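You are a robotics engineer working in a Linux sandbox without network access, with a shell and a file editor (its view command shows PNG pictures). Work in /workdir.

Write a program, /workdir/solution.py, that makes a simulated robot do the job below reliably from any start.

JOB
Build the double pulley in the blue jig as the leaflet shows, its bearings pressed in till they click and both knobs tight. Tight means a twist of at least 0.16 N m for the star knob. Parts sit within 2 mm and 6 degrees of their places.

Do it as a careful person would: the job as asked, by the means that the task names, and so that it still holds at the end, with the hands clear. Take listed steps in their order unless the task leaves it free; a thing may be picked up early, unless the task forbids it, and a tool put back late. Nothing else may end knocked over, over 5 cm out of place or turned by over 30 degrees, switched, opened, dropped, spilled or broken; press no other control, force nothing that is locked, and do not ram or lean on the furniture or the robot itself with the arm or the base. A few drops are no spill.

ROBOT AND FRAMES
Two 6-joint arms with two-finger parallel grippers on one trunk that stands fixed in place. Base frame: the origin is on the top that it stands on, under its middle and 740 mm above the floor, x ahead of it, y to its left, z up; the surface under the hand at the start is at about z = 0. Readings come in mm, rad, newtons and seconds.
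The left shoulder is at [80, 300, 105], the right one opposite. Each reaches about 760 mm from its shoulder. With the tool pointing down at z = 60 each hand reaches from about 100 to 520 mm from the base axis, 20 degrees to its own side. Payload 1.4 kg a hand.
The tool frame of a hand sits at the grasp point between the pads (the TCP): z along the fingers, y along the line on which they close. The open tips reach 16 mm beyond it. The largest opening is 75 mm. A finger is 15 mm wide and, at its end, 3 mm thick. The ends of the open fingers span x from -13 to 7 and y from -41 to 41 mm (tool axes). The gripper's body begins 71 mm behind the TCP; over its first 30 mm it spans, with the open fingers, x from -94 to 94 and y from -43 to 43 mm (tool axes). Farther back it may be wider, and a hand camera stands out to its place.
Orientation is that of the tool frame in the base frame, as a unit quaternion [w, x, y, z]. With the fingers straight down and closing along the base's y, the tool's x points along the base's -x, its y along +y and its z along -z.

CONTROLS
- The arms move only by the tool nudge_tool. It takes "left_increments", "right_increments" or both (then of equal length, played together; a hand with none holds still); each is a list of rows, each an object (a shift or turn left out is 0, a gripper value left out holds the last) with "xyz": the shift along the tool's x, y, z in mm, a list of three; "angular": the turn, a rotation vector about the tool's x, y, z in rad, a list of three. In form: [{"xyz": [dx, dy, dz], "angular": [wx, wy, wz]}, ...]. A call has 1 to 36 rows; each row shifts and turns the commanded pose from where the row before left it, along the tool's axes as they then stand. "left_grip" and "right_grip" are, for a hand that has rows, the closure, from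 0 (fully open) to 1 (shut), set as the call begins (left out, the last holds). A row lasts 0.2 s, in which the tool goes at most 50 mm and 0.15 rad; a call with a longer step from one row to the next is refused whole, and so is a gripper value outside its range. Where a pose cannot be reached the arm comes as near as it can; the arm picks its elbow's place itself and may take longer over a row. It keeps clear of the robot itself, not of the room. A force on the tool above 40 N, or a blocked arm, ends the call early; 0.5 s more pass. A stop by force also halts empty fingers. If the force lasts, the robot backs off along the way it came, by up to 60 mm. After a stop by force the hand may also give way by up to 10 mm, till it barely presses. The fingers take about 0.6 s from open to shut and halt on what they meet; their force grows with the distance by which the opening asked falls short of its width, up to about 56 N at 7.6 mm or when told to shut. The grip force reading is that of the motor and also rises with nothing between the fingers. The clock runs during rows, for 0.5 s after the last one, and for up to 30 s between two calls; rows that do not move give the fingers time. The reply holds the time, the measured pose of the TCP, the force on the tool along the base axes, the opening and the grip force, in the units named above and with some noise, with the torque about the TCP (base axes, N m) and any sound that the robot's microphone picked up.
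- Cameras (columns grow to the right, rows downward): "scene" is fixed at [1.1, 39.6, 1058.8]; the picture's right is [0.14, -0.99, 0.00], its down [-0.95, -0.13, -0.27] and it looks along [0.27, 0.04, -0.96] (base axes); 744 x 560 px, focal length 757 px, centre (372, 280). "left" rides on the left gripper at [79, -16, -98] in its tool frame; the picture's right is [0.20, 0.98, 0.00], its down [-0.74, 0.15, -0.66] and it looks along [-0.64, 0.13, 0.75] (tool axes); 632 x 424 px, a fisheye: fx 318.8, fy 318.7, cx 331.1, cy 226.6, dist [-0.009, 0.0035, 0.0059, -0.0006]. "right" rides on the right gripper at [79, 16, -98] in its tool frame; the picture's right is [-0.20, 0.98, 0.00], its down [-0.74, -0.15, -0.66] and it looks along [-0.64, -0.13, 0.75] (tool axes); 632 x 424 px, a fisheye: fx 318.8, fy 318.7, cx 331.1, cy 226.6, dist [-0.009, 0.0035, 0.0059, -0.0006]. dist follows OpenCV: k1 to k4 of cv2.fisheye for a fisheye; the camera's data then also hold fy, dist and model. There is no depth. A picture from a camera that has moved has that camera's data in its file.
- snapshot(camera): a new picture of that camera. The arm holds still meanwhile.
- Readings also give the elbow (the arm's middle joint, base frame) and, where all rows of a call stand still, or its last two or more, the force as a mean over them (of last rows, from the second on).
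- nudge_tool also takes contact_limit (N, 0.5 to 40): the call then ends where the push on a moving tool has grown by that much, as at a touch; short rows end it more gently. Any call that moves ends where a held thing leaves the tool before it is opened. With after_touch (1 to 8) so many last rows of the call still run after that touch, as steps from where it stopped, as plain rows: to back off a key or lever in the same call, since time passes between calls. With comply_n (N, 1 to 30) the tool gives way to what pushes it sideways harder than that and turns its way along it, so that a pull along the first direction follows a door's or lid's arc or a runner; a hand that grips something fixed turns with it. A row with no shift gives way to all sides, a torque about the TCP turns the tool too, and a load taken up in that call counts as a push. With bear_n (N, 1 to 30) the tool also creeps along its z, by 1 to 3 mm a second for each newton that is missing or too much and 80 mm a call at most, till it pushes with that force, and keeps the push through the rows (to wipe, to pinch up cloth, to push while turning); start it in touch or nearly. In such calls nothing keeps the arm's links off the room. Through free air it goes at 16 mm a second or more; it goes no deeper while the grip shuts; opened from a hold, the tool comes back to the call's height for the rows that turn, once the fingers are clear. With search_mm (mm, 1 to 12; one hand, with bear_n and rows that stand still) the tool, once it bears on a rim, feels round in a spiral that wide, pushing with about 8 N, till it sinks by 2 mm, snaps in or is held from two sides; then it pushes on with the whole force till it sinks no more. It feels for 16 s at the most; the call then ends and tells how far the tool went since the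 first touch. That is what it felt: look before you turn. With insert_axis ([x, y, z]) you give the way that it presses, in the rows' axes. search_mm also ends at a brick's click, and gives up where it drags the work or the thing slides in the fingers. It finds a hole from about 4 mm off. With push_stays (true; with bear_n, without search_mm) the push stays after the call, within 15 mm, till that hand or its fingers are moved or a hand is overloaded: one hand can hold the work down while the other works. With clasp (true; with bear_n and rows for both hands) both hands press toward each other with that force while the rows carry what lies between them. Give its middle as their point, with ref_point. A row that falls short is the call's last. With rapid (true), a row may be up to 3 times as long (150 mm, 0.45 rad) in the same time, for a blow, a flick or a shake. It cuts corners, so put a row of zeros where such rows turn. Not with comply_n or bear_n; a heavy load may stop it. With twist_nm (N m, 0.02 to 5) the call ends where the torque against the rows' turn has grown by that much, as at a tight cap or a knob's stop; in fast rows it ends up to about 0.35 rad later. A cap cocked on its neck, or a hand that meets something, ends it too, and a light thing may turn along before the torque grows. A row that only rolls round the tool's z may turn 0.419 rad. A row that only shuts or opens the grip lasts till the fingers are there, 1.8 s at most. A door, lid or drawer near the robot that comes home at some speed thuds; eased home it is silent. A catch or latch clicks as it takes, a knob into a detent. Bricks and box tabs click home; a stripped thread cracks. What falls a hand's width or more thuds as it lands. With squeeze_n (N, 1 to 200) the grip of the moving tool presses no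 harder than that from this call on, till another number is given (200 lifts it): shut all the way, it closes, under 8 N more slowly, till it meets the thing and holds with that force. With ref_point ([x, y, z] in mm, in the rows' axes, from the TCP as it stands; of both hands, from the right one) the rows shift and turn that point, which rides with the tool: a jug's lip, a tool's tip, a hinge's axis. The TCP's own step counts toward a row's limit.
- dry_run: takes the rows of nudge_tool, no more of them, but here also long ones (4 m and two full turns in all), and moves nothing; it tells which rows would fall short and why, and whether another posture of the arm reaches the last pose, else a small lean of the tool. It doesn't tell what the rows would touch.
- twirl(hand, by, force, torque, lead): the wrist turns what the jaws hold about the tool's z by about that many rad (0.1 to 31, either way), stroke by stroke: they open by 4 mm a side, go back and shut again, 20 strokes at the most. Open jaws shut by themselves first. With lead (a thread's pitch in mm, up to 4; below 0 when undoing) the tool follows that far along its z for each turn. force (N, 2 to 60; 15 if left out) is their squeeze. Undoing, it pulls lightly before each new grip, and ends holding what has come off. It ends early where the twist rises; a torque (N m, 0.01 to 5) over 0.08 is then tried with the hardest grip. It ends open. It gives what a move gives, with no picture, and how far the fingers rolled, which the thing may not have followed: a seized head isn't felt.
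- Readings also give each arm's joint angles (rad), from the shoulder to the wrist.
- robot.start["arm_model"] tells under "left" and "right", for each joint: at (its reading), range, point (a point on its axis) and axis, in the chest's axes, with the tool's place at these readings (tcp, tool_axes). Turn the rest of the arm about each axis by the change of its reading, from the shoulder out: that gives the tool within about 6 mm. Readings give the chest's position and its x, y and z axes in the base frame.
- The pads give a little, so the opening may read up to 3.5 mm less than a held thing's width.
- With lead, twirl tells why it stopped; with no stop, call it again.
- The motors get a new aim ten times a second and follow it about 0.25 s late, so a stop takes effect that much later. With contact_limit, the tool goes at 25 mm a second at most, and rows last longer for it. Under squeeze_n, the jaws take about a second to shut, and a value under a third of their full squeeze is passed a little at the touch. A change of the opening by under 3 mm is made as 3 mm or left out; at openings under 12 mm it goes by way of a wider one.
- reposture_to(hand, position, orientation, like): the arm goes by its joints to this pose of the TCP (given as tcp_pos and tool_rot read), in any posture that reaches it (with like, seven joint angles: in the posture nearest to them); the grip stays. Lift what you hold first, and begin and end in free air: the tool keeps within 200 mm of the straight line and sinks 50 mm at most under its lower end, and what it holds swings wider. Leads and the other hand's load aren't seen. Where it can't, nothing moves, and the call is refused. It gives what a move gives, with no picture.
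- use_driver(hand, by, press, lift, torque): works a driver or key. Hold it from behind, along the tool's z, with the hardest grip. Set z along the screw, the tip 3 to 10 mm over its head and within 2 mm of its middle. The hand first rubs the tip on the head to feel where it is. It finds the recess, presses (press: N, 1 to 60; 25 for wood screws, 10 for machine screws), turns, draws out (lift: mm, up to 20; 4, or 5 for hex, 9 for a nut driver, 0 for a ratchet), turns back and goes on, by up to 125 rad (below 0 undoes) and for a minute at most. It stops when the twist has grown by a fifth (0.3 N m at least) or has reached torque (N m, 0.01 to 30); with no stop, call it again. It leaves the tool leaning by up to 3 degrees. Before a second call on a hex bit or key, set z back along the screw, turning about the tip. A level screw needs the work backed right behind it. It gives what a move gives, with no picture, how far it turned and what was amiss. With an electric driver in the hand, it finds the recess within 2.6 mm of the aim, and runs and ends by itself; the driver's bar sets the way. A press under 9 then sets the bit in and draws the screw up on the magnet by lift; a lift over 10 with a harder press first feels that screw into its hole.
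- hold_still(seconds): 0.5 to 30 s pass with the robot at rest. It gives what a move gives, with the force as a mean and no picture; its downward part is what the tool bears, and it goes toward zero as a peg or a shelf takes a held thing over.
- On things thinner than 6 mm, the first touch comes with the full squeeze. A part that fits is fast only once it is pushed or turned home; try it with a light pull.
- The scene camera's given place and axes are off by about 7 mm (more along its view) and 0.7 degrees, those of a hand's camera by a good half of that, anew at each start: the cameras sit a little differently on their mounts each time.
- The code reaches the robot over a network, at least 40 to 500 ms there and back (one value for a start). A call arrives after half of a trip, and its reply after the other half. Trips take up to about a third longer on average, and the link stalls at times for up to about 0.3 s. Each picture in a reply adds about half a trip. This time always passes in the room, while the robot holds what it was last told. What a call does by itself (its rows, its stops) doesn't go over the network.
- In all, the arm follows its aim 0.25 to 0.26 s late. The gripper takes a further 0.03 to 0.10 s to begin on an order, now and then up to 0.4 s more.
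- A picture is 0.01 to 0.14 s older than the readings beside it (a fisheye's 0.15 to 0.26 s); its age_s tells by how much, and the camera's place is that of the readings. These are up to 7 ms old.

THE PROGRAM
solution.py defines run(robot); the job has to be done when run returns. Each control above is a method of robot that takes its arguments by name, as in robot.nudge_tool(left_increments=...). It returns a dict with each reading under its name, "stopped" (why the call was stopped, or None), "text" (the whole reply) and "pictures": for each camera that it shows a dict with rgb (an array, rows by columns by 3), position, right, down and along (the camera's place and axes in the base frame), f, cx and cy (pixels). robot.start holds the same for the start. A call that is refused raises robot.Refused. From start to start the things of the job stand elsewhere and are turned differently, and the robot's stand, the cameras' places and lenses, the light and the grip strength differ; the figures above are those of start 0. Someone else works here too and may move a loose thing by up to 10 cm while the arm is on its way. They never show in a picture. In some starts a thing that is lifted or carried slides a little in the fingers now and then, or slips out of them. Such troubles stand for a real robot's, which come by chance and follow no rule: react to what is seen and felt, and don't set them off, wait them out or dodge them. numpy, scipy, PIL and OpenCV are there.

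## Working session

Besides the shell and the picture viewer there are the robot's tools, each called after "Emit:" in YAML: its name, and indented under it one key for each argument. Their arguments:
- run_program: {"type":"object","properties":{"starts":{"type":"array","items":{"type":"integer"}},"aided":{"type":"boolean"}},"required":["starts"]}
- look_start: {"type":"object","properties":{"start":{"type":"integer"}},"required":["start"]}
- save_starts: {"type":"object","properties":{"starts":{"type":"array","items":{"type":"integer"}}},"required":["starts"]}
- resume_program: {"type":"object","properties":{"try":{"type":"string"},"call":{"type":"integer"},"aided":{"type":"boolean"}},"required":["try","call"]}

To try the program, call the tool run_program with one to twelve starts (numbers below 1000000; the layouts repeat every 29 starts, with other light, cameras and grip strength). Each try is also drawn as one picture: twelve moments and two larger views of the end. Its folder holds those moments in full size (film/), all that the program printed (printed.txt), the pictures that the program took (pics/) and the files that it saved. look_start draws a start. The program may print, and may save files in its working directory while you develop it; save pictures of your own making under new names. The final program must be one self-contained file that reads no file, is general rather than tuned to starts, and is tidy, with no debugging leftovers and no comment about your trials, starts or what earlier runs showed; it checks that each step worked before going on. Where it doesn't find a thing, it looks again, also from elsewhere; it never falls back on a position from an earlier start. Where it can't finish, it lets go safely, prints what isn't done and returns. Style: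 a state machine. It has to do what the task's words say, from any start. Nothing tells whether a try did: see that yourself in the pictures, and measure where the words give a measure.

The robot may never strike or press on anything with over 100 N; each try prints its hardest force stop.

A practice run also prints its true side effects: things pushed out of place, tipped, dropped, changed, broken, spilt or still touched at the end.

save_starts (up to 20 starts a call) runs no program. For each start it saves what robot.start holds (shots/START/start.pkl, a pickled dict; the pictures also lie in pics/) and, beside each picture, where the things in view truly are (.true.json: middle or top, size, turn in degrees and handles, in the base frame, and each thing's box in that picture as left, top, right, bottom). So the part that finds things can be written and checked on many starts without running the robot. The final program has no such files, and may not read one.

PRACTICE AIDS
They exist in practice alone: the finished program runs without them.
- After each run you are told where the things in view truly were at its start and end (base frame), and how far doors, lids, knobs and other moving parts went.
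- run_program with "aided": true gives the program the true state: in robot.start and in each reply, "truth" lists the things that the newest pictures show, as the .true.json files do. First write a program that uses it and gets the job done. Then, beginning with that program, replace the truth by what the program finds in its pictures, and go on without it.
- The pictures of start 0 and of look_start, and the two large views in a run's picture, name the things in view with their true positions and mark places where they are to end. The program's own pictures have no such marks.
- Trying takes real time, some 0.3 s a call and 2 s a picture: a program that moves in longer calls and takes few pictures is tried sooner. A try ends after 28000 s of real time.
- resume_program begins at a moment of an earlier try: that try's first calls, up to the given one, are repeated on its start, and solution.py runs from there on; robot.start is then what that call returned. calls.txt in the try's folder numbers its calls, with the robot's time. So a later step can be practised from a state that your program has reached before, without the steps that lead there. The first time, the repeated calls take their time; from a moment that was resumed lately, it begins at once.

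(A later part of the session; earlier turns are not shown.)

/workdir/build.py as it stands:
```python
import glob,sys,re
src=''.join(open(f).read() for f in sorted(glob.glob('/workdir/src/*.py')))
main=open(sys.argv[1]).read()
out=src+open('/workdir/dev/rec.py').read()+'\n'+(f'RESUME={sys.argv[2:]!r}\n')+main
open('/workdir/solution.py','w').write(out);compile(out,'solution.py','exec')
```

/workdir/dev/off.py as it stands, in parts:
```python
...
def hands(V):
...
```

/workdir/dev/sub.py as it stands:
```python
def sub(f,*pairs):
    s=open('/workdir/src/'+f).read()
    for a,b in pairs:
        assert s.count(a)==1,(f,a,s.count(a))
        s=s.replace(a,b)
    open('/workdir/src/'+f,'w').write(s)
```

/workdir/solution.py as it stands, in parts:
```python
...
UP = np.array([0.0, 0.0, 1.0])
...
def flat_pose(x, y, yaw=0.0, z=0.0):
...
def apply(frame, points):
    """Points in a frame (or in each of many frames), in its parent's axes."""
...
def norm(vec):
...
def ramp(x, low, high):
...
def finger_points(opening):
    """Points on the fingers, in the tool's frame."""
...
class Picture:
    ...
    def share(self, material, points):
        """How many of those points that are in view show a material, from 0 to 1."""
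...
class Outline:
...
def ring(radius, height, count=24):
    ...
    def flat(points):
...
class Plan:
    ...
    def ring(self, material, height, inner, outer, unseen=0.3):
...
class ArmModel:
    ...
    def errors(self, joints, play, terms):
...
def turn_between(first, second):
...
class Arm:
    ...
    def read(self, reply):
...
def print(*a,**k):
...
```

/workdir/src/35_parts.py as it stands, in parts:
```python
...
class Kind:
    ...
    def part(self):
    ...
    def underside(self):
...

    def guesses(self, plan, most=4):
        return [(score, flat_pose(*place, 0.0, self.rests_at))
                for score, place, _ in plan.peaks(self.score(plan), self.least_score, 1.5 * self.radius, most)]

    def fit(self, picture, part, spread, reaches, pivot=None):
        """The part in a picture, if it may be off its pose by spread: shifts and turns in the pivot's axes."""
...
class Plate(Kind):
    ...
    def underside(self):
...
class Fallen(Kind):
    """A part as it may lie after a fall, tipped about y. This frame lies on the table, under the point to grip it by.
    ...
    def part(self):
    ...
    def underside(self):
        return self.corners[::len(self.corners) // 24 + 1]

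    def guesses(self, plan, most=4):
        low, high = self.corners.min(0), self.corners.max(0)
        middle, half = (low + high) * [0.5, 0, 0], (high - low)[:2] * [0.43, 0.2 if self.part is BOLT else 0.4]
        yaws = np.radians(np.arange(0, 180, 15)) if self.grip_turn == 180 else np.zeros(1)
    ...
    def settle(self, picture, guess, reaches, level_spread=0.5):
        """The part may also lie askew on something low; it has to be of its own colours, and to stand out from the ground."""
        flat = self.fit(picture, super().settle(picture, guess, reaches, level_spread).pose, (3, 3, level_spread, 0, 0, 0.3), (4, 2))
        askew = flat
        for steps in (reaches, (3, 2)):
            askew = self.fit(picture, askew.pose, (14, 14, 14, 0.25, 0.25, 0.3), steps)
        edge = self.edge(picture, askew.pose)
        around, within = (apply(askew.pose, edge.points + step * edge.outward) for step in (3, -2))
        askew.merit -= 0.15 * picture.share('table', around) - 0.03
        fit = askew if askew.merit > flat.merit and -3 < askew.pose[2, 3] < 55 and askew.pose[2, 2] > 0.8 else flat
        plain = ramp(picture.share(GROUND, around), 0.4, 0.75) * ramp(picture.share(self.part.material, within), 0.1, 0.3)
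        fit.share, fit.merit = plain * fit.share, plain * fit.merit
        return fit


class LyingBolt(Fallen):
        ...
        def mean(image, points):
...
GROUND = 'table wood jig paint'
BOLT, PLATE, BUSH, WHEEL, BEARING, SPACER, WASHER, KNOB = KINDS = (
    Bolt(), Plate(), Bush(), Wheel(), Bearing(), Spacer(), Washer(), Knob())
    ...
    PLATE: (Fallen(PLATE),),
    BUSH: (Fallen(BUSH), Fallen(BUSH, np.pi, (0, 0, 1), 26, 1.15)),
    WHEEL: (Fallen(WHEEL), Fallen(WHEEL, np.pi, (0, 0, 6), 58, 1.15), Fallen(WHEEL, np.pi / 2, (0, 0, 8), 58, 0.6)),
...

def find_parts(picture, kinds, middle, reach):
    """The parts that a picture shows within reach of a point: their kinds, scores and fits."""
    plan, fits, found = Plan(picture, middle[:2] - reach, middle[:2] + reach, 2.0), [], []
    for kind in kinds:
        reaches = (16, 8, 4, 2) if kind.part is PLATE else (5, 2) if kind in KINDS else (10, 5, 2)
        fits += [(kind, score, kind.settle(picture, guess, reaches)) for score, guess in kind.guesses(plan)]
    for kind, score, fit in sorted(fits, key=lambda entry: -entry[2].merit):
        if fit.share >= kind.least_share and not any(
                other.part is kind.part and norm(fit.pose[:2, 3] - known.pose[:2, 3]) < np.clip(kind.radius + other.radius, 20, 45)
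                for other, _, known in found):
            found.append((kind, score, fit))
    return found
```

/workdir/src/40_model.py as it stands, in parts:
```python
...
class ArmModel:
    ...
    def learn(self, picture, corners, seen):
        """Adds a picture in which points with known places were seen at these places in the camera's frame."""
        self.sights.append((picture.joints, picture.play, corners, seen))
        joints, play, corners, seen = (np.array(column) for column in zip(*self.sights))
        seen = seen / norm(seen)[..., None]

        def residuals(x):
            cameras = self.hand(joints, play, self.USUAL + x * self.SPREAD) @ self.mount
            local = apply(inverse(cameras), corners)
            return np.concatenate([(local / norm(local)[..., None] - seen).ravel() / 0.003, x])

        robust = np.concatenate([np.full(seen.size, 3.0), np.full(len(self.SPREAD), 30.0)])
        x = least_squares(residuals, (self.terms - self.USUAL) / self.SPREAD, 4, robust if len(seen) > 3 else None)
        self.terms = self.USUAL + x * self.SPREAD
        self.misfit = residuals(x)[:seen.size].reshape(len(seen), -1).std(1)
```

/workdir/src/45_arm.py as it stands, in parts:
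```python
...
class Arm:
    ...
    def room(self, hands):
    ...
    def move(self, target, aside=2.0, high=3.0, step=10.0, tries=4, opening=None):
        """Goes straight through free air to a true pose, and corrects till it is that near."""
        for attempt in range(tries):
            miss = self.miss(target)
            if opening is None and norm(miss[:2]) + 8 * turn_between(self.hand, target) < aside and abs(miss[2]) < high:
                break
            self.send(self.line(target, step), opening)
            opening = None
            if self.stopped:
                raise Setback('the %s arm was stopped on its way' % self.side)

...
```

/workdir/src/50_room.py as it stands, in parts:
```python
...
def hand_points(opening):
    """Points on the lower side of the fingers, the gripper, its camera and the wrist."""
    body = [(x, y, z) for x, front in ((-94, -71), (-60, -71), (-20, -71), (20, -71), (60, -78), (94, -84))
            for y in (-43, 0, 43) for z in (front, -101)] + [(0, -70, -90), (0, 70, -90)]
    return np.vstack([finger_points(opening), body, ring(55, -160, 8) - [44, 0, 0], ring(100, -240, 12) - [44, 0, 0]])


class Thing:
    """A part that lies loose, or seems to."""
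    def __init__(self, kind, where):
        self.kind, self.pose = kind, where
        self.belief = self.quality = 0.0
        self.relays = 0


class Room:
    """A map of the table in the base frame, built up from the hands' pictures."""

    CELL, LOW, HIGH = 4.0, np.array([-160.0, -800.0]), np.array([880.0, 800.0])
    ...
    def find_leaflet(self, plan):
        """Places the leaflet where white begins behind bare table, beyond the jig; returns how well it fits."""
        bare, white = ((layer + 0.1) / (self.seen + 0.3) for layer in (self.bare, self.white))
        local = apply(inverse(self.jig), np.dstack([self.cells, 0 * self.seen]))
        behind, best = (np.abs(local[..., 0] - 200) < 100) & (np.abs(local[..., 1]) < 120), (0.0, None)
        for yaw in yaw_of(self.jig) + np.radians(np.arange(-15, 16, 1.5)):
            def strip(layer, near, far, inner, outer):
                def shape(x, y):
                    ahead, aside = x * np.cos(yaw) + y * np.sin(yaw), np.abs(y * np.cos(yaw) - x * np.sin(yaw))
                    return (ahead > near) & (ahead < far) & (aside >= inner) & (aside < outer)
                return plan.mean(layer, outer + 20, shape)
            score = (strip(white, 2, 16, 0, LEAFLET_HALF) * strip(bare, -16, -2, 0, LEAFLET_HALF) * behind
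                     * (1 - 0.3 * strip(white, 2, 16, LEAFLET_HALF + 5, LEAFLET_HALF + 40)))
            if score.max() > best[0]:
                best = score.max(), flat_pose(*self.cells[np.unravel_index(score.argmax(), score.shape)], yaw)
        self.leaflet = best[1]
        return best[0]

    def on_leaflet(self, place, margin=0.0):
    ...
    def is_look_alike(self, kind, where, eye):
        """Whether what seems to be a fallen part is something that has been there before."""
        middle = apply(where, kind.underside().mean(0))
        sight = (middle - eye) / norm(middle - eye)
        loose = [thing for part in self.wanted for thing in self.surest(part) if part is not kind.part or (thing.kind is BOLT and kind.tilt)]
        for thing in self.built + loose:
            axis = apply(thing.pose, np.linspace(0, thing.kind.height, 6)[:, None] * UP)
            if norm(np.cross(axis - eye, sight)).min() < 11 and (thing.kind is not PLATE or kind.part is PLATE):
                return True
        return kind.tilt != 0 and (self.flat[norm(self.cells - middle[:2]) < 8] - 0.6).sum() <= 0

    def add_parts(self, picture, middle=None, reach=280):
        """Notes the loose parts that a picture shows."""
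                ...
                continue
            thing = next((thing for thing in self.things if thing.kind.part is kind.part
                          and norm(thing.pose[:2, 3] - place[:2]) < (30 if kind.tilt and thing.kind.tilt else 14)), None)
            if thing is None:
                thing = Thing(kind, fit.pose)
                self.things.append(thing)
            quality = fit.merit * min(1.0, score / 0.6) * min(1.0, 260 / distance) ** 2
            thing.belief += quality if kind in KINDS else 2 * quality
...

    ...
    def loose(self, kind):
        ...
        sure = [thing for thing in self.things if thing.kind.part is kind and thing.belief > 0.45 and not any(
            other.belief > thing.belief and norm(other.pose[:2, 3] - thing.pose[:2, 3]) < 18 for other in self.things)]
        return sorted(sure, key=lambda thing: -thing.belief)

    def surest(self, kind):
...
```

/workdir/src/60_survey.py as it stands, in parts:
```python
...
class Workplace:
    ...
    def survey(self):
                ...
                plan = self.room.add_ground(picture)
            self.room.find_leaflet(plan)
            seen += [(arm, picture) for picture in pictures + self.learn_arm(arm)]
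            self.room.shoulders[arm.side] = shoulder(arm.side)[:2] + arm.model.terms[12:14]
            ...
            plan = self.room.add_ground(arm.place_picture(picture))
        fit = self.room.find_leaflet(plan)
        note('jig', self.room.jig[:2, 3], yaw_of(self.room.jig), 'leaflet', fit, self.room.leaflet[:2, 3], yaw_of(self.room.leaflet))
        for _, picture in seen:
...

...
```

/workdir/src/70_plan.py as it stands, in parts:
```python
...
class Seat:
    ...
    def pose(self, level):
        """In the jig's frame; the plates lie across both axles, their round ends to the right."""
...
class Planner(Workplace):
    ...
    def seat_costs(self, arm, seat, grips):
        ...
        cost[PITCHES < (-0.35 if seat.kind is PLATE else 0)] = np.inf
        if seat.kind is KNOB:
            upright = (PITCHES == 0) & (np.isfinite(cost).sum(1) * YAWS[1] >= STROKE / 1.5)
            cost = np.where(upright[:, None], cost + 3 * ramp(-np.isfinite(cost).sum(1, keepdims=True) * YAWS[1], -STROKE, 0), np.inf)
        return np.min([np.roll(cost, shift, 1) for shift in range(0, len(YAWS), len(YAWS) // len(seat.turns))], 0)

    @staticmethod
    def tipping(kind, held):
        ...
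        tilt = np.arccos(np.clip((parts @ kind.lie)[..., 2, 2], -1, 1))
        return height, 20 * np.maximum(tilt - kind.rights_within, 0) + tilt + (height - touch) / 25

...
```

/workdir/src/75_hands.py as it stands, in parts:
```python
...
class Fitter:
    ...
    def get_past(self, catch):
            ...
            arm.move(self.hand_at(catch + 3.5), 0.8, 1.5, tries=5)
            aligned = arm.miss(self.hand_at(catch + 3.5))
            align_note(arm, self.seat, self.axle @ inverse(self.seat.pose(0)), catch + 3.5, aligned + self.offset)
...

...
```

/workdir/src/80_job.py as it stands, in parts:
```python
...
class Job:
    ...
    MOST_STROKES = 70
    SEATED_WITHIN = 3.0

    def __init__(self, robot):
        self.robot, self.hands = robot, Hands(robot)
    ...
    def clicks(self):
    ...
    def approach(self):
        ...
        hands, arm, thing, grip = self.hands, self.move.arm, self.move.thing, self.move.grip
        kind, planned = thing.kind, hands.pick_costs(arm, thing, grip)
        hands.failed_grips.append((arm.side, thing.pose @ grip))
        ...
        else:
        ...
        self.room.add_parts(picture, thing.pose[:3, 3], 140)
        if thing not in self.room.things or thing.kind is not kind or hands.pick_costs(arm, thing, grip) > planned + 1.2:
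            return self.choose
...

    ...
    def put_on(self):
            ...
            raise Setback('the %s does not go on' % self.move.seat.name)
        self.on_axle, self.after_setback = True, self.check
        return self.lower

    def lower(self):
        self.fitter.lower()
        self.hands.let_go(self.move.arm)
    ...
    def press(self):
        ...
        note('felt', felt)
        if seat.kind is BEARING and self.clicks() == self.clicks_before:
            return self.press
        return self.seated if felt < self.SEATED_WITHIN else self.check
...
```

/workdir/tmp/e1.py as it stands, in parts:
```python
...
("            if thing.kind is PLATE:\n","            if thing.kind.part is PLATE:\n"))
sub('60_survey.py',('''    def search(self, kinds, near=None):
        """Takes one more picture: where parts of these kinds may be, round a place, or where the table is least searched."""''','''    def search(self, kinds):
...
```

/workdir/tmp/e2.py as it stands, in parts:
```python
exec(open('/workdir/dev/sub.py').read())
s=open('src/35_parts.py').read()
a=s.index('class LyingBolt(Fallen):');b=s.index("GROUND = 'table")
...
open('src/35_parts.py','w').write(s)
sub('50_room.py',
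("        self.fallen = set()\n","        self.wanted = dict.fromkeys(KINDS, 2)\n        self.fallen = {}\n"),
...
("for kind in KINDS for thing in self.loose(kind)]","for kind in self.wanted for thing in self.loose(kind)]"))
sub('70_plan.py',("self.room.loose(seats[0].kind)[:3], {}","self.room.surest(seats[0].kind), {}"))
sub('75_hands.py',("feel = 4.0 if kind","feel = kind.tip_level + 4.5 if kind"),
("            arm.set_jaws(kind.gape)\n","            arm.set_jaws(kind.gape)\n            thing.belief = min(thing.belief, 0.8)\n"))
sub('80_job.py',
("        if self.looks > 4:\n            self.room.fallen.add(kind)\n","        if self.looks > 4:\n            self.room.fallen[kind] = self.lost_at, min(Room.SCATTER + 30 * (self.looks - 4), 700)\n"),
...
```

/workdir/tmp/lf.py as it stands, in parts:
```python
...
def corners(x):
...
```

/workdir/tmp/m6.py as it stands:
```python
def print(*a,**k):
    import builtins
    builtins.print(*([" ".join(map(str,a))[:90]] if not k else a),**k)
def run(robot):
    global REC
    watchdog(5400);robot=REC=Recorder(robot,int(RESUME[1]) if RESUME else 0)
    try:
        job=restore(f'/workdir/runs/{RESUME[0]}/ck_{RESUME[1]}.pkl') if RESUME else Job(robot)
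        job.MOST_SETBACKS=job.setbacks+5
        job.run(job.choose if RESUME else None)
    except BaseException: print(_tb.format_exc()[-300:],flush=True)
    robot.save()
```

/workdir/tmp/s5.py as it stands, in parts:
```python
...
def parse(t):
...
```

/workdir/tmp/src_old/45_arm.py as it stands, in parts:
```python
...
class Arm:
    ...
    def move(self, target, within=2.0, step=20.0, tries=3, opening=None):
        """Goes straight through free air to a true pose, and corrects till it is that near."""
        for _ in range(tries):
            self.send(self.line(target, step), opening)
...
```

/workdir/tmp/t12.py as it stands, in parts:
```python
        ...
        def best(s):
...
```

View /workdir/tmp/a.png

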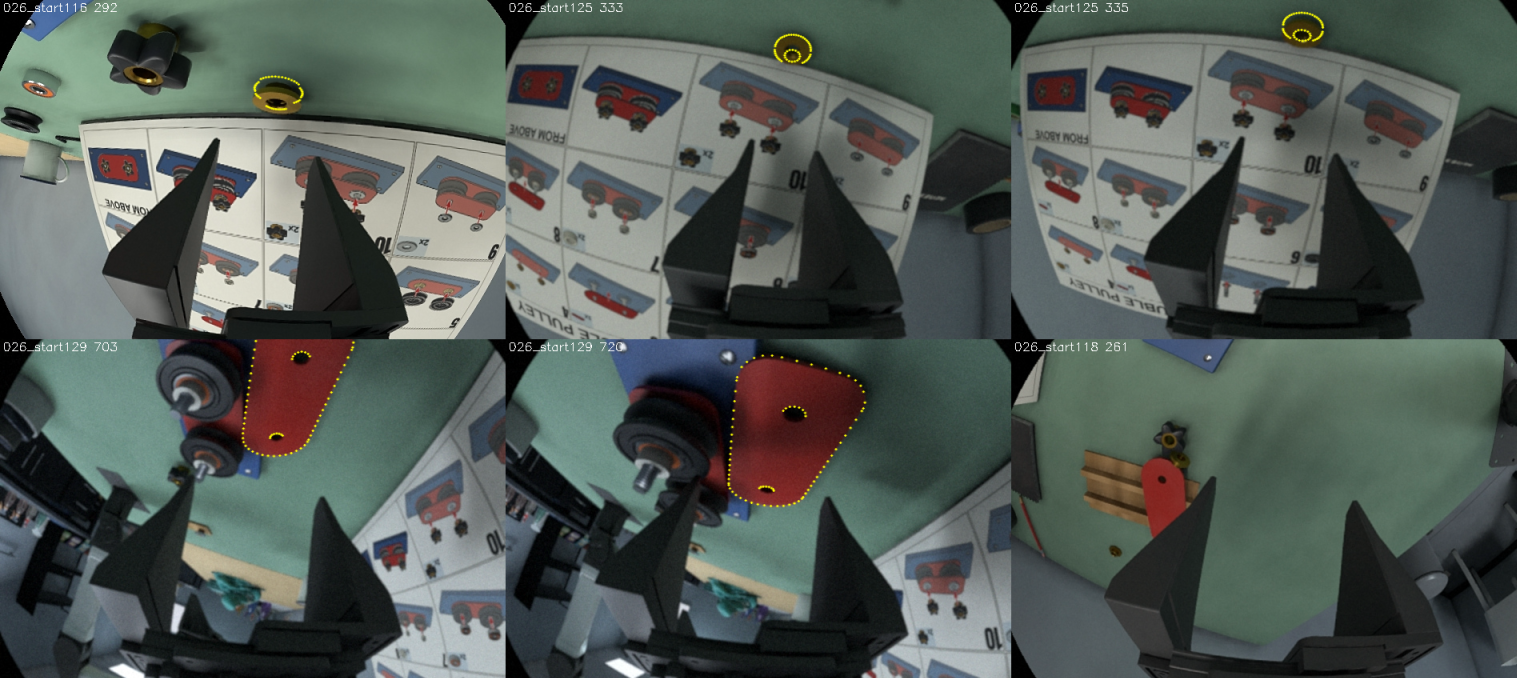

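```bash
cd /workdir && cat > tmp/e3.py <<'E'
exec(open('/workdir/dev/sub.py').read())
sub('35_parts.py',
('''    def guesses(self, plan, most=4):
        return [(score, flat_pose(*place, 0.0, self.rests_at))''','''    def core(self):
        """Points along the part's axis."""
        return np.linspace(0, self.height, 7)[:, None] * UP

    def guesses(self, plan, most=4):
        return [(score, flat_pose(*place, 0.0, self.rests_at))'''),
('''        return self.corners[::len(self.corners) // 24 + 1]
''','''        return self.corners[::len(self.corners) // 24 + 1]

    def core(self):
        return apply(self.lie, self.part.core())
'''),
("ramp(picture.share(GROUND, around), 0.4, 0.75)","ramp(picture.share(GROUND, around), 0.2, 0.55)"),
("Fallen(BUSH, np.pi, (0, 0, 1), 26, 1.15)),","Fallen(BUSH, np.pi, (0, 0, 1), 26, 1.15), Fallen(BUSH, np.pi / 2, (0, 0, 1), 26, 0.6)),"),
('''def find_parts(''','''def in_line(eye, core, other, within):
    """Whether an eye has the middle of one part's core in line with another's core."""
    sight = core.mean(0) - eye
    return norm(np.cross(other - eye, sight / norm(sight))).min() < within


def find_parts('''),
('''                other.part is kind.part and norm(fit.pose[:2, 3] - known.pose[:2, 3]) < np.clip(kind.radius + other.radius, 20, 45)
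                for other, _, known in found):''','''                in_line(picture.pose[:3, 3], apply(fit.pose, kind.core()), apply(known.pose, other.core()), max(14, kind.part.radius / 2))
                for other, _, known in found if other.part is kind.part):'''))
s=open('src/50_room.py').read()
a=s.index("        middle = apply(where, kind.underside().mean(0))");b=s.index("    def add_parts")
s=s[:a]+'''        core = apply(where, kind.core())
        loose = [thing for part in self.wanted for thing in self.surest(part) if part is not kind.part or (thing.kind is BOLT and kind.tilt)]
        if any(in_line(eye, core, apply(thing.pose, thing.kind.core()), 12) for thing in self.built + loose
               if thing.kind.part is not PLATE or kind.part is PLATE):
            return True
        return kind.tilt != 0 and (self.flat[norm(self.cells - core.mean(0)[:2]) < 8] - 0.6).sum() <= 0

'''+s[b:]
open('src/50_room.py','w').write(s)
sub('50_room.py',
('''            thing = next((thing for thing in self.things if thing.kind.part is kind.part
                          and norm(thing.pose[:2, 3] - place[:2]) < (30 if kind.tilt and thing.kind.tilt else 14)), None)
            if thing is None:
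                thing = Thing(kind, fit.pose)
                self.things.append(thing)
''','''            new = Thing(kind, fit.pose)
            thing = next((thing for thing in self.things if thing.kind.part is kind.part and norm(thing.middle - new.middle) < 15), new)
            if thing is new:
                self.things.append(thing)
'''),
('''        self.relays = 0
''','''        self.relays = 0

    @property
    def middle(self):
        return apply(self.pose, self.kind.core()).mean(0)[:2]
'''),
("norm(other.pose[:2, 3] - thing.pose[:2, 3]) < 18 for","norm(other.middle - thing.middle) < 18 for"),
('''    body = [(x, y, z) for x, front in ((-94, -71), (-60, -71), (-20, -71), (20, -71), (60, -78), (94, -84))
            for y in (-43, 0, 43) for z in (front, -101)] + [(0, -70, -90), (0, 70, -90)]
    return np.vstack([finger_points(opening), body, ring(55, -160, 8) - [44, 0, 0], ring(100, -240, 12) - [44, 0, 0]])''',
'''    profile = ((-94, -101), (-94, -71), (-70, -71), (-45, -71), (-15, -71), (20, -71), (60, -78), (94, -84), (94, -110))
    body = [(x, y, z) for x, z in profile for y in (-43, -21, 0, 21, 43)] + [(0, -70, -90), (0, 70, -90)]
    wrist = np.vstack([ring(*size) for size in ((46, -120, 13), (50, -140, 13), (55, -160, 9), (100, -240, 12))]) - [44, 0, 0]
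    return np.vstack([finger_points(opening), body, wrist])'''))
sub('70_plan.py',("(height - touch) / 25","(height - touch) / (2 + 20 * kind.rights_within)"))
sub('80_job.py',
('''        self.on_axle, self.after_setback = True, self.check
        if seat.kind is KNOB:
            return self.take_hold
        return self.seated if seat.kind is not BEARING and self.seen[2, 3] < self.SEATED_WITHIN else self.press
''','''        if seat.kind is KNOB:
            return self.take_hold
        plain = seat.kind is BOLT or (self.on_axle and seat.kind is not BEARING)
        return self.seated if plain and self.seen[2, 3] < self.SEATED_WITHIN else self.press
'''),
('''        if seat.kind is BEARING and self.clicks() == self.clicks_before:
''','''        if felt < -self.EMPTY_BELOW:
            return self.choose
        self.on_axle = True
        if seat.kind is BEARING and self.clicks() == self.clicks_before:
'''),
("    SEATED_WITHIN = 3.0\n","    SEATED_WITHIN = 3.0\n    EMPTY_BELOW = 4.5\n"),
("or thing.kind is not kind or hands.pick_costs","or thing.kind is not kind or turn_between(thing.pose, was) > 1 or hands.pick_costs"),
("        kind, planned = thing.kind, hands","        kind, was, planned = thing.kind, thing.pose, hands"))
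E
python3 tmp/e3.py; cat > final.py <<'E'
"""Builds the tidy solution.py from src/, without the development calls."""
import ast,glob,sys
text='\n\n\n'.join(open(f).read().strip('\n') for f in sorted(glob.glob('/workdir/src/*.py')))+'\n'
DEV={'note','tag','checkpoint','align_note'}
def dev(n): return isinstance(n,ast.Expr) and isinstance(n.value,ast.Call) and getattr(n.value.func,'id','') in DEV
drop=set()
for n in ast.walk(ast.parse(text)):
    if dev(n) or (isinstance(n,ast.If) and not n.orelse and all(map(dev,n.body))): drop|=set(range(n.lineno,n.end_lineno+1))
lines=[l for i,l in enumerate(text.split('\n'),1) if i not in drop and not l.endswith('# dev')]
out='\n'.join(lines)
tree=ast.parse(out);open('/workdir/solution.py','w').write(out)
import builtins,collections
names=collections.Counter(n.id for n in ast.walk(tree) if isinstance(n,ast.Name) and isinstance(n.ctx,ast.Load))
attrs=collections.Counter(n.attr for n in ast.walk(tree) if isinstance(n,ast.Attribute) and isinstance(n.ctx,ast.Load))
stored={n.id for n in ast.walk(tree) if isinstance(n,ast.Name) and isinstance(n.ctx,ast.Store)}|{n.name for n in ast.walk(tree) if isinstance(n,(ast.FunctionDef,ast.ClassDef))}
args={n.arg for n in ast.walk(tree) if isinstance(n,ast.arg)}|{(n.asname or n.name) for n in ast.walk(tree) if isinstance(n,ast.alias)}|{n.name for n in ast.walk(tree) if isinstance(n,ast.ExceptHandler)}
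print('lines',len(lines),'longest',max(map(len,lines)),'undefined',[n for n in names if n not in stored|args and not hasattr(builtins,n)])
print('unused',[n for n in stored|{n.attr for n in ast.walk(tree) if isinstance(n,ast.Attribute)} if not names[n] and not attrs[n] and not n.startswith(('_','is_'))])
for f in ast.walk(tree):
    if isinstance(f,ast.FunctionDef):
        loads={n.id for n in ast.walk(f) if isinstance(n,ast.Name) and isinstance(n.ctx,ast.Load)}
        un={n.id for n in ast.walk(f) if isinstance(n,ast.Name) and isinstance(n.ctx,ast.Store)}-loads-{'_'}
        if un: print('unused local',f.name,un)
E
cat > src/90_run.py <<'E'


def run(robot):
    Job(robot).run()
E
cat > src/00_head.py <<'E'
"""Builds the double pulley in the blue jig.

The hands' cameras find the jig, the parts and each arm's own errors. A state machine (Job) then follows the leaflet:
bolts, plate, bushes, wheels, bearings, spacers, plate, washers, knobs. Each part is looked at before the grip, in the
hand and in its seat; the bearings are pressed till they click, and the knobs turned till the twist rises. A part that
has been moved or dropped is looked for again, and tipped upright if it has fallen over.
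"""
E
sed -i 's/^            aligned = arm.miss(self.hand_at(catch + 3.5))$/&  # dev/' src/75_hands.py; python3 final.py
```

```text
lines 2420 longest 158 undefined []
unused ['attempt', 'misfit']
unused local move {'attempt'}
unused local survey {'fit'}
```

```bash
cd /workdir && python3 - <<'E'
exec(open('/workdir/dev/sub.py').read())
sub('45_arm.py',("for attempt in range(tries)","for _ in range(tries)"))
sub('40_model.py',("reshape(len(seen), -1).std(1)","reshape(len(seen), -1).std(1)  # dev"))
sub('60_survey.py',("        fit = self.room.find_leaflet(plan)\n","        self.room.find_leaflet(plan)\n"),("'leaflet', fit, ","'leaflet', "))
sub('50_room.py',("beyond the jig; returns how well it fits.","beyond the jig."),("        self.leaflet = best[1]\n        return best[0]\n","        self.leaflet = best[1]\n"))
E
python3 final.py; sed -i 's/job.setbacks+5/job.setbacks+10/' tmp/m6.py; python3 build.py tmp/m6.py; for r in runs/*; do grep -q '^Done' $r/printed.txt 2>/dev/null && echo -n "$(( ${r##*start} % 29 )) "; done
```

```text
lines 2418 longest 158 undefined []
unused []
19 20 11 0 6 
```

Emit:
run_program:
  starts: [88,90,95,102,103,108,112,114,147,156]
  aided: true

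```text
start 88: the program ran to its end; ended at 1080 s after 617 calls; force stops 0; side effects: none; picture: runs/027_start88/film.png
truly, at the start (base frame, mm): side plate middle [306.0, 296.0, 18.0], turned -68.0 degrees; side plate middle [390.0, 330.0, 18.0], turned -68.0 degrees; axle bolt middle [379.0, -38.0, 26.0], turned 61.0 degrees; flanged bush middle [196.0, 208.0, 5.0], turned -122.0 degrees; pulley wheel middle [205.0, -325.0, 8.0], turned 41.0 degrees; spacer middle [482.0, -235.0, 4.0], turned 130.0 degrees; washer middle [253.0, -235.0, 17.0], turned -93.0 degrees; axle bolt middle [260.0, 6.0, 26.0], turned -178.0 degrees; flanged bush middle [464.0, 48.0, 5.0], turned -72.0 degrees; pulley wheel middle [382.0, -296.0, 8.0], turned -71.0 degrees; spacer middle [74.0, -61.0, 4.0], turned 41.0 degrees; washer middle [305.0, -238.0, 17.0], turned -93.0 degrees; ball bearing middle [306.0, -148.0, 5.0], turned -16.0 degrees; star knob middle [433.0, -76.0, 11.0], turned -73.0 degrees; ball bearing middle [293.0, 160.0, 5.0], turned -111.0 degrees; star knob middle [194.0, -19.0, 11.0], turned -80.0 degrees
truly, at the end (base frame, mm): side plate middle [328.0, 24.0, 18.0], turned -90.0 degrees; side plate middle [328.0, 25.0, 48.0], turned -89.0 degrees; axle bolt middle [328.0, -15.0, 36.0], turned 83.0 degrees; pulley wheel middle [328.0, -15.0, 30.0], turned 102.0 degrees; washer middle [328.0, -15.0, 51.0], turned -98.0 degrees; pulley wheel middle [328.0, 65.0, 30.0], turned -16.0 degrees; washer middle [328.0, 65.0, 51.0], turned -152.0 degrees; star knob middle [329.0, -15.0, 64.0], turned -18.0 degrees; star knob middle [327.0, 65.0, 64.0], turned -177.0 degrees; plate rest middle [348.0, 313.0, 8.0], turned -68.0 degrees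; washer pegs middle [279.0, -236.0, 10.0], turned -93.0 degrees; hex key middle [548.0, -335.0, 3.0], turned -115.0 degrees; enamel mug middle [568.0, -505.0, 40.0], turned 50.0 degrees; pencil middle [538.0, 545.0, 4.0], turned -75.0 degrees; notebook middle [608.0, 375.0, 7.0], turned -84.0 degrees; tape measure middle [638.0, -305.0, 33.0], turned -70.0 degrees
Done.

start 90: the program ran to its end; ended at 1108 s after 651 calls; force stops 0; side effects: none; picture: runs/027_start90/film.png
truly, at the start (base frame, mm): side plate middle [240.0, 281.0, 18.0], turned -78.0 degrees; side plate middle [328.0, 299.0, 18.0], turned -78.0 degrees; axle bolt middle [436.0, 256.0, 26.0], turned 149.0 degrees; flanged bush middle [281.0, 62.0, 5.0], turned -56.0 degrees; pulley wheel middle [232.0, -375.0, 8.0], turned 103.0 degrees; spacer middle [222.0, -26.0, 4.0], turned 94.0 degrees; washer middle [419.0, -466.0, 17.0], turned -72.0 degrees; axle bolt middle [464.0, -136.0, 26.0], turned 115.0 degrees; flanged bush middle [450.0, 189.0, 5.0], turned -170.0 degrees; pulley wheel middle [438.0, 65.0, 8.0], turned 175.0 degrees; spacer middle [123.0, -203.0, 4.0], turned 45.0 degrees; washer middle [469.0, -450.0, 17.0], turned -72.0 degrees; ball bearing middle [219.0, 32.0, 5.0], turned -65.0 degrees; star knob middle [104.0, 71.0, 11.0], turned 24.0 degrees; ball bearing middle [300.0, -374.0, 5.0], turned 4.0 degrees; star knob middle [274.0, -258.0, 11.0], turned 92.0 degrees
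truly, at the end (base frame, mm): side plate middle [328.0, -75.0, 18.0], turned -90.0 degrees; side plate middle [328.0, -75.0, 48.0], turned -90.0 degrees; axle bolt middle [328.0, -35.0, 36.0], turned -97.0 degrees; pulley wheel middle [328.0, -115.0, 30.0], turned 47.0 degrees; washer middle [328.0, -35.0, 51.0], turned -74.0 degrees; axle bolt middle [328.0, -115.0, 36.0], turned 143.0 degrees; pulley wheel middle [328.0, -35.0, 30.0], turned 167.0 degrees; washer middle [328.0, -115.0, 51.0], turned -66.0 degrees; star knob middle [329.0, -114.0, 64.0], turned 41.0 degrees; star knob middle [327.0, -34.0, 64.0], turned 120.0 degrees; plate rest middle [284.0, 290.0, 8.0], turned -78.0 degrees; washer pegs middle [444.0, -458.0, 10.0], turned -72.0 degrees; hex key middle [548.0, -435.0, 3.0], turned -115.0 degrees; pencil middle [538.0, 445.0, 4.0], turned -75.0 degrees; tape measure middle [638.0, -405.0, 33.0], turned -70.0 degrees; notebook middle [608.0, 275.0, 7.0], turned -84.0 degrees
Setback: the flanged bush does not show under the hand
Done.

start 95: the program ran to its end; ended at 1048 s after 605 calls; force stops 0; side effects: none; picture: runs/027_start95/film.png
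truly, at the start (base frame, mm): side plate middle [236.0, 299.0, 18.0], turned -88.0 degrees; side plate middle [326.0, 302.0, 18.0], turned -88.0 degrees; axle bolt middle [189.0, 198.0, 26.0], turned 76.0 degrees; flanged bush middle [173.0, -38.0, 5.0], turned -79.0 degrees; pulley wheel middle [40.0, -106.0, 8.0], turned 94.0 degrees; spacer middle [254.0, -382.0, 4.0], turned -14.0 degrees; washer middle [247.0, -320.0, 17.0], turned -89.0 degrees; axle bolt middle [323.0, 137.0, 26.0], turned -42.0 degrees; flanged bush middle [381.0, 400.0, 5.0], turned -7.0 degrees; pulley wheel middle [190.0, -115.0, 8.0], turned -58.0 degrees; spacer middle [439.0, 44.0, 4.0], turned -16.0 degrees; washer middle [299.0, -320.0, 17.0], turned -89.0 degrees; ball bearing middle [387.0, -215.0, 5.0], turned -76.0 degrees; star knob middle [370.0, 66.0, 11.0], turned -82.0 degrees; ball bearing middle [168.0, -293.0, 5.0], turned -28.0 degrees; star knob middle [375.0, -334.0, 11.0], turned 47.0 degrees
truly, at the end (base frame, mm): side plate middle [278.0, -25.0, 18.0], turned -90.0 degrees; side plate middle [278.0, -25.0, 48.0], turned -90.0 degrees; axle bolt middle [278.0, -65.0, 36.0], turned -157.0 degrees; pulley wheel middle [278.0, 15.0, 30.0], turned 32.0 degrees; washer middle [278.0, -65.0, 51.0], turned -87.0 degrees; pulley wheel middle [278.0, -65.0, 30.0], turned -82.0 degrees; washer middle [278.0, 15.0, 51.0], turned -90.0 degrees; star knob middle [279.0, 14.0, 64.0], turned -41.0 degrees; star knob middle [279.0, -64.0, 64.0], turned 55.0 degrees; washer pegs middle [273.0, -320.0, 10.0], turned -89.0 degrees; plate rest middle [281.0, 301.0, 8.0], turned -88.0 degrees; hex key middle [498.0, -385.0, 3.0], turned -115.0 degrees; pencil middle [488.0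, 495.0, 4.0], turned -75.0 degrees; notebook middle [558.0, 325.0, 7.0], turned -84.0 degrees; tape measure middle [588.0, -355.0, 33.0], turned -70.0 degrees; enamel mug middle [518.0, -555.0, 40.0], turned 50.0 degrees
Done.

start 102: the program ran to its end; ended at 1111 s after 715 calls; force stops 0; side effects: none; picture: runs/027_start102/film.png
truly, at the start (base frame, mm): side plate middle [333.0, 506.0, 18.0], turned -96.0 degrees; side plate middle [423.0, 495.0, 18.0], turned -96.0 degrees; axle bolt middle [322.0, 322.0, 26.0], turned 55.0 degrees; flanged bush middle [403.0, 299.0, 5.0], turned -86.0 degrees; pulley wheel middle [266.0, -57.0, 8.0], turned -175.0 degrees; spacer middle [379.0, -88.0, 4.0], turned -16.0 degrees; washer middle [298.0, -232.0, 17.0], turned -63.0 degrees; axle bolt middle [431.0, 122.0, 26.0], turned -16.0 degrees; flanged bush middle [391.0, 370.0, 5.0], turned 168.0 degrees; pulley wheel middle [442.0, -8.0, 8.0], turned 119.0 degrees; spacer middle [172.0, -15.0, 4.0], turned -109.0 degrees; washer middle [344.0, -208.0, 17.0], turned -63.0 degrees; ball bearing middle [142.0, -207.0, 5.0], turned -2.0 degrees; star knob middle [160.0, 223.0, 11.0], turned 55.0 degrees; ball bearing middle [240.0, 112.0, 5.0], turned 136.0 degrees; star knob middle [409.0, -196.0, 11.0], turned -15.0 degrees
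truly, at the end (base frame, mm): side plate middle [328.0, 125.0, 18.0], turned -90.0 degrees; side plate middle [328.0, 125.0, 48.0], turned -90.0 degrees; pulley wheel middle [328.0, 165.0, 30.0], turned -176.0 degrees; washer middle [328.0, 85.0, 51.0], turned -52.0 degrees; pulley wheel middle [328.0, 85.0, 30.0], turned -176.0 degrees; washer middle [328.0, 165.0, 51.0], turned -7.0 degrees; star knob middle [328.0, 164.0, 64.0], turned -91.0 degrees; star knob middle [328.0, 84.0, 64.0], turned -103.0 degrees; washer pegs middle [321.0, -220.0, 10.0], turned -63.0 degrees; plate rest middle [378.0, 500.0, 8.0], turned -96.0 degrees; hex key middle [548.0, -235.0, 3.0], turned -115.0 degrees; enamel mug middle [568.0, -405.0, 40.0], turned 50.0 degrees; notebook middle [608.0, 475.0, 7.0], turned -84.0 degrees; tape measure middle [638.0, -205.0, 33.0], turned -70.0 degrees; pulley leaflet middle [597.0, 125.0, 133.0], turned -90.0 degrees; insulating tape middle [668.0, -325.0, 10.0], turned -90.0 degrees
Setback: the star knob slipped out of the left hand
Done.

start 103: the program ran to its end; ended at 506 s after 319 calls; force stops 0; side effects: none; picture: runs/027_start103/film.png
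truly, at the start (base frame, mm): side plate middle [331.0, 452.0, 18.0], turned -85.0 degrees; side plate middle [420.0, 460.0, 18.0], turned -85.0 degrees; axle bolt middle [129.0, 194.0, 26.0], turned 173.0 degrees; flanged bush middle [436.0, 28.0, 5.0], turned 157.0 degrees; pulley wheel middle [334.0, -99.0, 8.0], turned 56.0 degrees; spacer middle [157.0, 23.0, 4.0], turned -62.0 degrees; washer middle [392.0, -250.0, 17.0], turned -121.0 degrees; axle bolt middle [256.0, 406.0, 26.0], turned -19.0 degrees; flanged bush middle [240.0, 149.0, 5.0], turned -147.0 degrees; pulley wheel middle [128.0, 98.0, 8.0], turned -150.0 degrees; spacer middle [245.0, 74.0, 4.0], turned -78.0 degrees; washer middle [436.0, -277.0, 17.0], turned -121.0 degrees; ball bearing middle [210.0, -322.0, 5.0], turned 175.0 degrees; star knob middle [321.0, 282.0, 11.0], turned 15.0 degrees; ball bearing middle [155.0, -208.0, 5.0], turned 80.0 degrees; star knob middle [457.0, -134.0, 11.0], turned -134.0 degrees
truly, at the end (base frame, mm): side plate middle [328.0, 124.0, 18.0], turned -90.0 degrees; axle bolt middle [328.0, 85.0, 36.0], turned 150.0 degrees; pulley wheel middle [327.0, 85.0, 30.0], turned 97.0 degrees; spacer middle [157.0, 23.0, 4.0], turned -62.0 degrees; washer middle [392.0, -250.0, 17.0], turned -121.0 degrees; axle bolt middle [328.0, 165.0, 36.0], turned -30.0 degrees; pulley wheel middle [328.0, 164.0, 30.0], turned -130.0 degrees; spacer middle [245.0, 74.0, 4.0], turned -78.0 degrees; washer middle [436.0, -277.0, 17.0], turned -121.0 degrees; ball bearing middle [327.0, 85.0, 34.0], turned -174.0 degrees; star knob middle [321.0, 282.0, 11.0], turned 15.0 degrees; ball bearing middle [155.0, -208.0, 5.0], turned 80.0 degrees; star knob middle [457.0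, -134.0, 11.0], turned -134.0 degrees; plate rest middle [375.0, 456.0, 8.0], turned -85.0 degrees; washer pegs middle [414.0, -264.0, 10.0], turned -121.0 degrees; hex key middle [548.0, -235.0, 3.0], turned -115.0 degrees
Setback: the robot's own body is in the left arm's way
Setback: out of the left arm's reach
Setback: out of the left arm's reach
Setback: out of the left arm's reach
Setback: out of the left arm's reach
Setback: out of the left arm's reach
Setback: out of the left arm's reach
Setback: out of the left arm's reach
Setback: out of the left arm's reach
Setback: out of the left arm's reach
Setback: out of the left arm's reach
Setback: out of the left arm's reach
Not done: ball bearing on the left, spacer on the left, spacer on the right, side plate, w

start 108: the program ran to its end; ended at 1073 s after 688 calls; force stops 0; side effects: none; picture: runs/027_start108/film.png
truly, at the start (base frame, mm): side plate middle [192.0, 410.0, 18.0], turned -111.0 degrees; side plate middle [276.0, 377.0, 18.0], turned -111.0 degrees; axle bolt middle [129.0, 190.0, 26.0], turned 62.0 degrees; flanged bush middle [346.0, 228.0, 5.0], turned -108.0 degrees; pulley wheel middle [456.0, -239.0, 8.0], turned 101.0 degrees; spacer middle [387.0, -117.0, 4.0], turned -37.0 degrees; washer middle [190.0, -237.0, 17.0], turned -125.0 degrees; axle bolt middle [437.0, 347.0, 26.0], turned 106.0 degrees; flanged bush middle [445.0, 103.0, 5.0], turned -83.0 degrees; pulley wheel middle [230.0, 30.0, 8.0], turned 43.0 degrees; spacer middle [365.0, -385.0, 4.0], turned 55.0 degrees; washer middle [232.0, -266.0, 17.0], turned -125.0 degrees; ball bearing middle [438.0, 21.0, 5.0], turned -53.0 degrees; star knob middle [173.0, 130.0, 11.0], turned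 4.0 degrees; ball bearing middle [361.0, -67.0, 5.0], turned 17.0 degrees; star knob middle [450.0, -114.0, 11.0], turned 90.0 degrees
truly, at the end (base frame, mm): side plate middle [328.0, 75.0, 48.0], turned -90.0 degrees; side plate middle [328.0, 75.0, 18.0], turned -90.0 degrees; axle bolt middle [328.0, 35.0, 36.0], turned 83.0 degrees; pulley wheel middle [328.0, 35.0, 30.0], turned -54.0 degrees; washer middle [328.0, 114.0, 51.0], turned -130.0 degrees; pulley wheel middle [328.0, 115.0, 30.0], turned 64.0 degrees; washer middle [328.0, 35.0, 51.0], turned -121.0 degrees; star knob middle [328.0, 114.0, 64.0], turned -101.0 degrees; star knob middle [329.0, 35.0, 64.0], turned 3.0 degrees; plate rest middle [234.0, 394.0, 8.0], turned -111.0 degrees; washer pegs middle [211.0, -252.0, 10.0], turned -125.0 degrees; hex key middle [548.0, -285.0, 3.0], turned -115.0 degrees; enamel mug middle [568.0, -455.0, 40.0], turned 50.0 degrees; tape measure middle [638.0, -255.0, 33.0], turned -70.0 degrees; notebook middle [608.0, 425.0, 7.0], turned -84.0 degrees; pencil middle [538.0, 595.0, 4.0], turned -75.0 degrees
Done.

start 112: the program ran to its end; ended at 955 s after 609 calls; force stops 0; side effects: none; picture: runs/027_start112/film.png
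truly, at the start (base frame, mm): side plate middle [243.0, 347.0, 18.0], turned -99.0 degrees; side plate middle [331.0, 333.0, 18.0], turned -99.0 degrees; axle bolt middle [334.0, 114.0, 26.0], turned -161.0 degrees; flanged bush middle [249.0, 129.0, 5.0], turned 43.0 degrees; pulley wheel middle [37.0, -135.0, 8.0], turned 158.0 degrees; spacer middle [214.0, -243.0, 4.0], turned 165.0 degrees; washer middle [262.0, -387.0, 17.0], turned -97.0 degrees; axle bolt middle [404.0, 116.0, 26.0], turned 64.0 degrees; flanged bush middle [163.0, 88.0, 5.0], turned 91.0 degrees; pulley wheel middle [128.0, -163.0, 8.0], turned 109.0 degrees; spacer middle [155.0, -444.0, 4.0], turned -67.0 degrees; washer middle [313.0, -393.0, 17.0], turned -97.0 degrees; ball bearing middle [424.0, -111.0, 5.0], turned 144.0 degrees; star knob middle [384.0, -25.0, 11.0], turned -96.0 degrees; ball bearing middle [367.0, -291.0, 5.0], turned 26.0 degrees; star knob middle [288.0, -171.0, 11.0], turned -23.0 degrees
truly, at the end (base frame, mm): side plate middle [278.0, -25.0, 48.0], turned -90.0 degrees; side plate middle [278.0, -25.0, 18.0], turned -90.0 degrees; pulley wheel middle [278.0, 15.0, 30.0], turned -115.0 degrees; washer middle [278.0, 15.0, 51.0], turned -136.0 degrees; axle bolt middle [278.0, -65.0, 36.0], turned 23.0 degrees; pulley wheel middle [278.0, -65.0, 30.0], turned 82.0 degrees; washer middle [278.0, -65.0, 51.0], turned -92.0 degrees; star knob middle [277.0, 16.0, 64.0], turned 130.0 degrees; star knob middle [278.0, -66.0, 64.0], turned -97.0 degrees; plate rest middle [287.0, 340.0, 8.0], turned -99.0 degrees; washer pegs middle [287.0, -390.0, 10.0], turned -97.0 degrees; hex key middle [498.0, -385.0, 3.0], turned -115.0 degrees; pencil middle [488.0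, 495.0, 4.0], turned -75.0 degrees; tape measure middle [588.0, -355.0, 33.0], turned -70.0 degrees; enamel mug middle [518.0, -555.0, 40.0], turned 50.0 degrees; notebook middle [558.0, 325.0, 7.0], turned -84.0 degrees
Done.

start 114: the program ran to its end; ended at 965 s after 666 calls; force stops 0; side effects: none; picture: runs/027_start114/film.png
truly, at the start (base frame, mm): side plate middle [293.0, 213.0, 18.0], turned -123.0 degrees; side plate middle [368.0, 163.0, 18.0], turned -123.0 degrees; axle bolt middle [141.0, -110.0, 26.0], turned -142.0 degrees; flanged bush middle [126.0, 2.0, 5.0], turned -127.0 degrees; pulley wheel middle [472.0, -448.0, 8.0], turned -78.0 degrees; spacer middle [392.0, -425.0, 4.0], turned -101.0 degrees; washer middle [192.0, -522.0, 17.0], turned -124.0 degrees; axle bolt middle [284.0, -3.0, 26.0], turned -1.0 degrees; flanged bush middle [423.0, -290.0, 5.0], turned -158.0 degrees; pulley wheel middle [208.0, -220.0, 8.0], turned -67.0 degrees; spacer middle [402.0, -369.0, 4.0], turned 60.0 degrees; washer middle [235.0, -551.0, 17.0], turned -124.0 degrees; ball bearing middle [250.0, -92.0, 5.0], turned 56.0 degrees; star knob middle [396.0, 9.0, 11.0], turned 131.0 degrees; ball bearing middle [189.0, -300.0, 5.0], turned 7.0 degrees; plate rest middle [330.0, 188.0, 8.0], turned -123.0 degrees
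truly, at the end (base frame, mm): side plate middle [328.0, -175.0, 48.0], turned -90.0 degrees; side plate middle [328.0, -175.0, 18.0], turned -90.0 degrees; axle bolt middle [328.0, -215.0, 36.0], turned -157.0 degrees; pulley wheel middle [328.0, -215.0, 30.0], turned -80.0 degrees; washer middle [328.0, -135.0, 51.0], turned -168.0 degrees; pulley wheel middle [328.0, -135.0, 30.0], turned -70.0 degrees; washer middle [328.0, -215.0, 50.0], turned -126.0 degrees; star knob middle [329.0, -135.0, 64.0], turned 7.0 degrees; star knob middle [329.0, -216.0, 64.0], turned -49.0 degrees; plate rest middle [330.0, 188.0, 8.0], turned -123.0 degrees; washer pegs middle [213.0, -537.0, 10.0], turned -124.0 degrees; pencil middle [538.0, 345.0, 4.0], turned -75.0 degrees; hex key middle [548.0, -535.0, 3.0], turned -115.0 degrees; pulley leaflet middle [602.0, -157.0, 133.0], turned -91.0 degrees; notebook middle [608.0, 175.0, 7.0], turned -84.0 degrees; tape measure middle [638.0, -505.0, 33.0], turned -70.0 degrees
Setback: the robot's own body is in the right arm's way
Done.

start 147: the program ran to its end; ended at 907 s after 657 calls; force stops 0; side effects: none; picture: runs/027_start147/film.png
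truly, at the start (base frame, mm): side plate middle [550.0, 380.0, 18.0], turned -123.0 degrees; side plate middle [626.0, 331.0, 18.0], turned -123.0 degrees; axle bolt middle [654.0, 243.0, 26.0], turned 13.0 degrees; flanged bush middle [702.0, 450.0, 5.0], turned -138.0 degrees; pulley wheel middle [241.0, 178.0, 8.0], turned 21.0 degrees; spacer middle [503.0, 134.0, 4.0], turned 52.0 degrees; washer middle [126.0, -91.0, 17.0], turned -133.0 degrees; axle bolt middle [399.0, 459.0, 26.0], turned -154.0 degrees; flanged bush middle [414.0, 298.0, 5.0], turned -27.0 degrees; pulley wheel middle [250.0, -16.0, 8.0], turned -107.0 degrees; spacer middle [69.0, -36.0, 4.0], turned 35.0 degrees; washer middle [164.0, -127.0, 17.0], turned -133.0 degrees; ball bearing middle [354.0, -20.0, 5.0], turned 173.0 degrees; star knob middle [534.0, 203.0, 11.0], turned -22.0 degrees; ball bearing middle [50.0, 100.0, 5.0], turned -180.0 degrees; star knob middle [481.0, 87.0, 11.0], turned 27.0 degrees
truly, at the end (base frame, mm): side plate middle [391.0, 139.0, 18.0], turned -135.0 degrees; side plate middle [391.0, 139.0, 48.0], turned -135.0 degrees; pulley wheel middle [363.0, 111.0, 30.0], turned 57.0 degrees; washer middle [363.0, 111.0, 51.0], turned -144.0 degrees; pulley wheel middle [419.0, 167.0, 30.0], turned -100.0 degrees; washer middle [420.0, 168.0, 51.0], turned -134.0 degrees; star knob middle [362.0, 111.0, 64.0], turned -173.0 degrees; star knob middle [419.0, 169.0, 64.0], turned 92.0 degrees; enamel mug middle [186.0, -405.0, 40.0], turned 5.0 degrees; insulating tape middle [313.0, -419.0, 10.0], turned -135.0 degrees; hex key middle [292.0, -271.0, 3.0], turned -160.0 degrees; tape measure middle [377.0, -313.0, 33.0], turned -115.0 degrees; washer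 pegs middle [145.0, -109.0, 10.0], turned -133.0 degrees; plate rest middle [588.0, 355.0, 8.0], turned -123.0 degrees
Done.

start 156: the program ran to its end; ended at 963 s after 725 calls; force stops 0; side effects: none; picture: runs/027_start156/film.png
truly, at the start (base frame, mm): side plate middle [271.0, 452.0, 18.0], turned -60.0 degrees; side plate middle [349.0, 496.0, 18.0], turned -60.0 degrees; axle bolt middle [276.0, 328.0, 26.0], turned 35.0 degrees; flanged bush middle [179.0, 98.0, 5.0], turned -157.0 degrees; pulley wheel middle [217.0, -4.0, 8.0], turned -50.0 degrees; spacer middle [242.0, 86.0, 4.0], turned -14.0 degrees; washer middle [297.0, -270.0, 17.0], turned -108.0 degrees; axle bolt middle [228.0, 237.0, 26.0], turned 174.0 degrees; flanged bush middle [420.0, 201.0, 5.0], turned 26.0 degrees; pulley wheel middle [433.0, -209.0, 8.0], turned 100.0 degrees; spacer middle [138.0, -289.0, 4.0], turned -142.0 degrees; washer middle [347.0, -286.0, 17.0], turned -108.0 degrees; ball bearing middle [307.0, -92.0, 5.0], turned -43.0 degrees; star knob middle [394.0, 125.0, 11.0], turned -154.0 degrees; ball bearing middle [213.0, 151.0, 5.0], turned -180.0 degrees; star knob middle [101.0, -14.0, 11.0], turned 135.0 degrees
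truly, at the end (base frame, mm): side plate middle [328.0, 125.0, 18.0], turned -90.0 degrees; side plate middle [328.0, 125.0, 48.0], turned -90.0 degrees; pulley wheel middle [328.0, 165.0, 30.0], turned -21.0 degrees; pulley wheel middle [328.0, 85.0, 30.0], turned 158.0 degrees; washer middle [328.0, 85.0, 51.0], turned -91.0 degrees; star knob middle [327.0, 165.0, 64.0], turned 157.0 degrees; star knob middle [329.0, 86.0, 63.0], turned 34.0 degrees; washer pegs middle [322.0, -278.0, 10.0], turned -108.0 degrees; plate rest middle [310.0, 474.0, 8.0], turned -60.0 degrees; hex key middle [548.0, -235.0, 3.0], turned -115.0 degrees; enamel mug middle [568.0, -405.0, 40.0], turned 50.0 degrees; notebook middle [608.0, 475.0, 7.0], turned -84.0 degrees; tape measure middle [638.0, -205.0, 33.0], turned -70.0 degrees; pulley leaflet middle [578.0, 101.0, 133.0], turned -86.0 degrees; insulating tape middle [668.0, -325.0, 10.0], turned -90.0 degrees; pencil middle [538.0, 645.0, 4.0], turned -75.0 degrees
Done.
```

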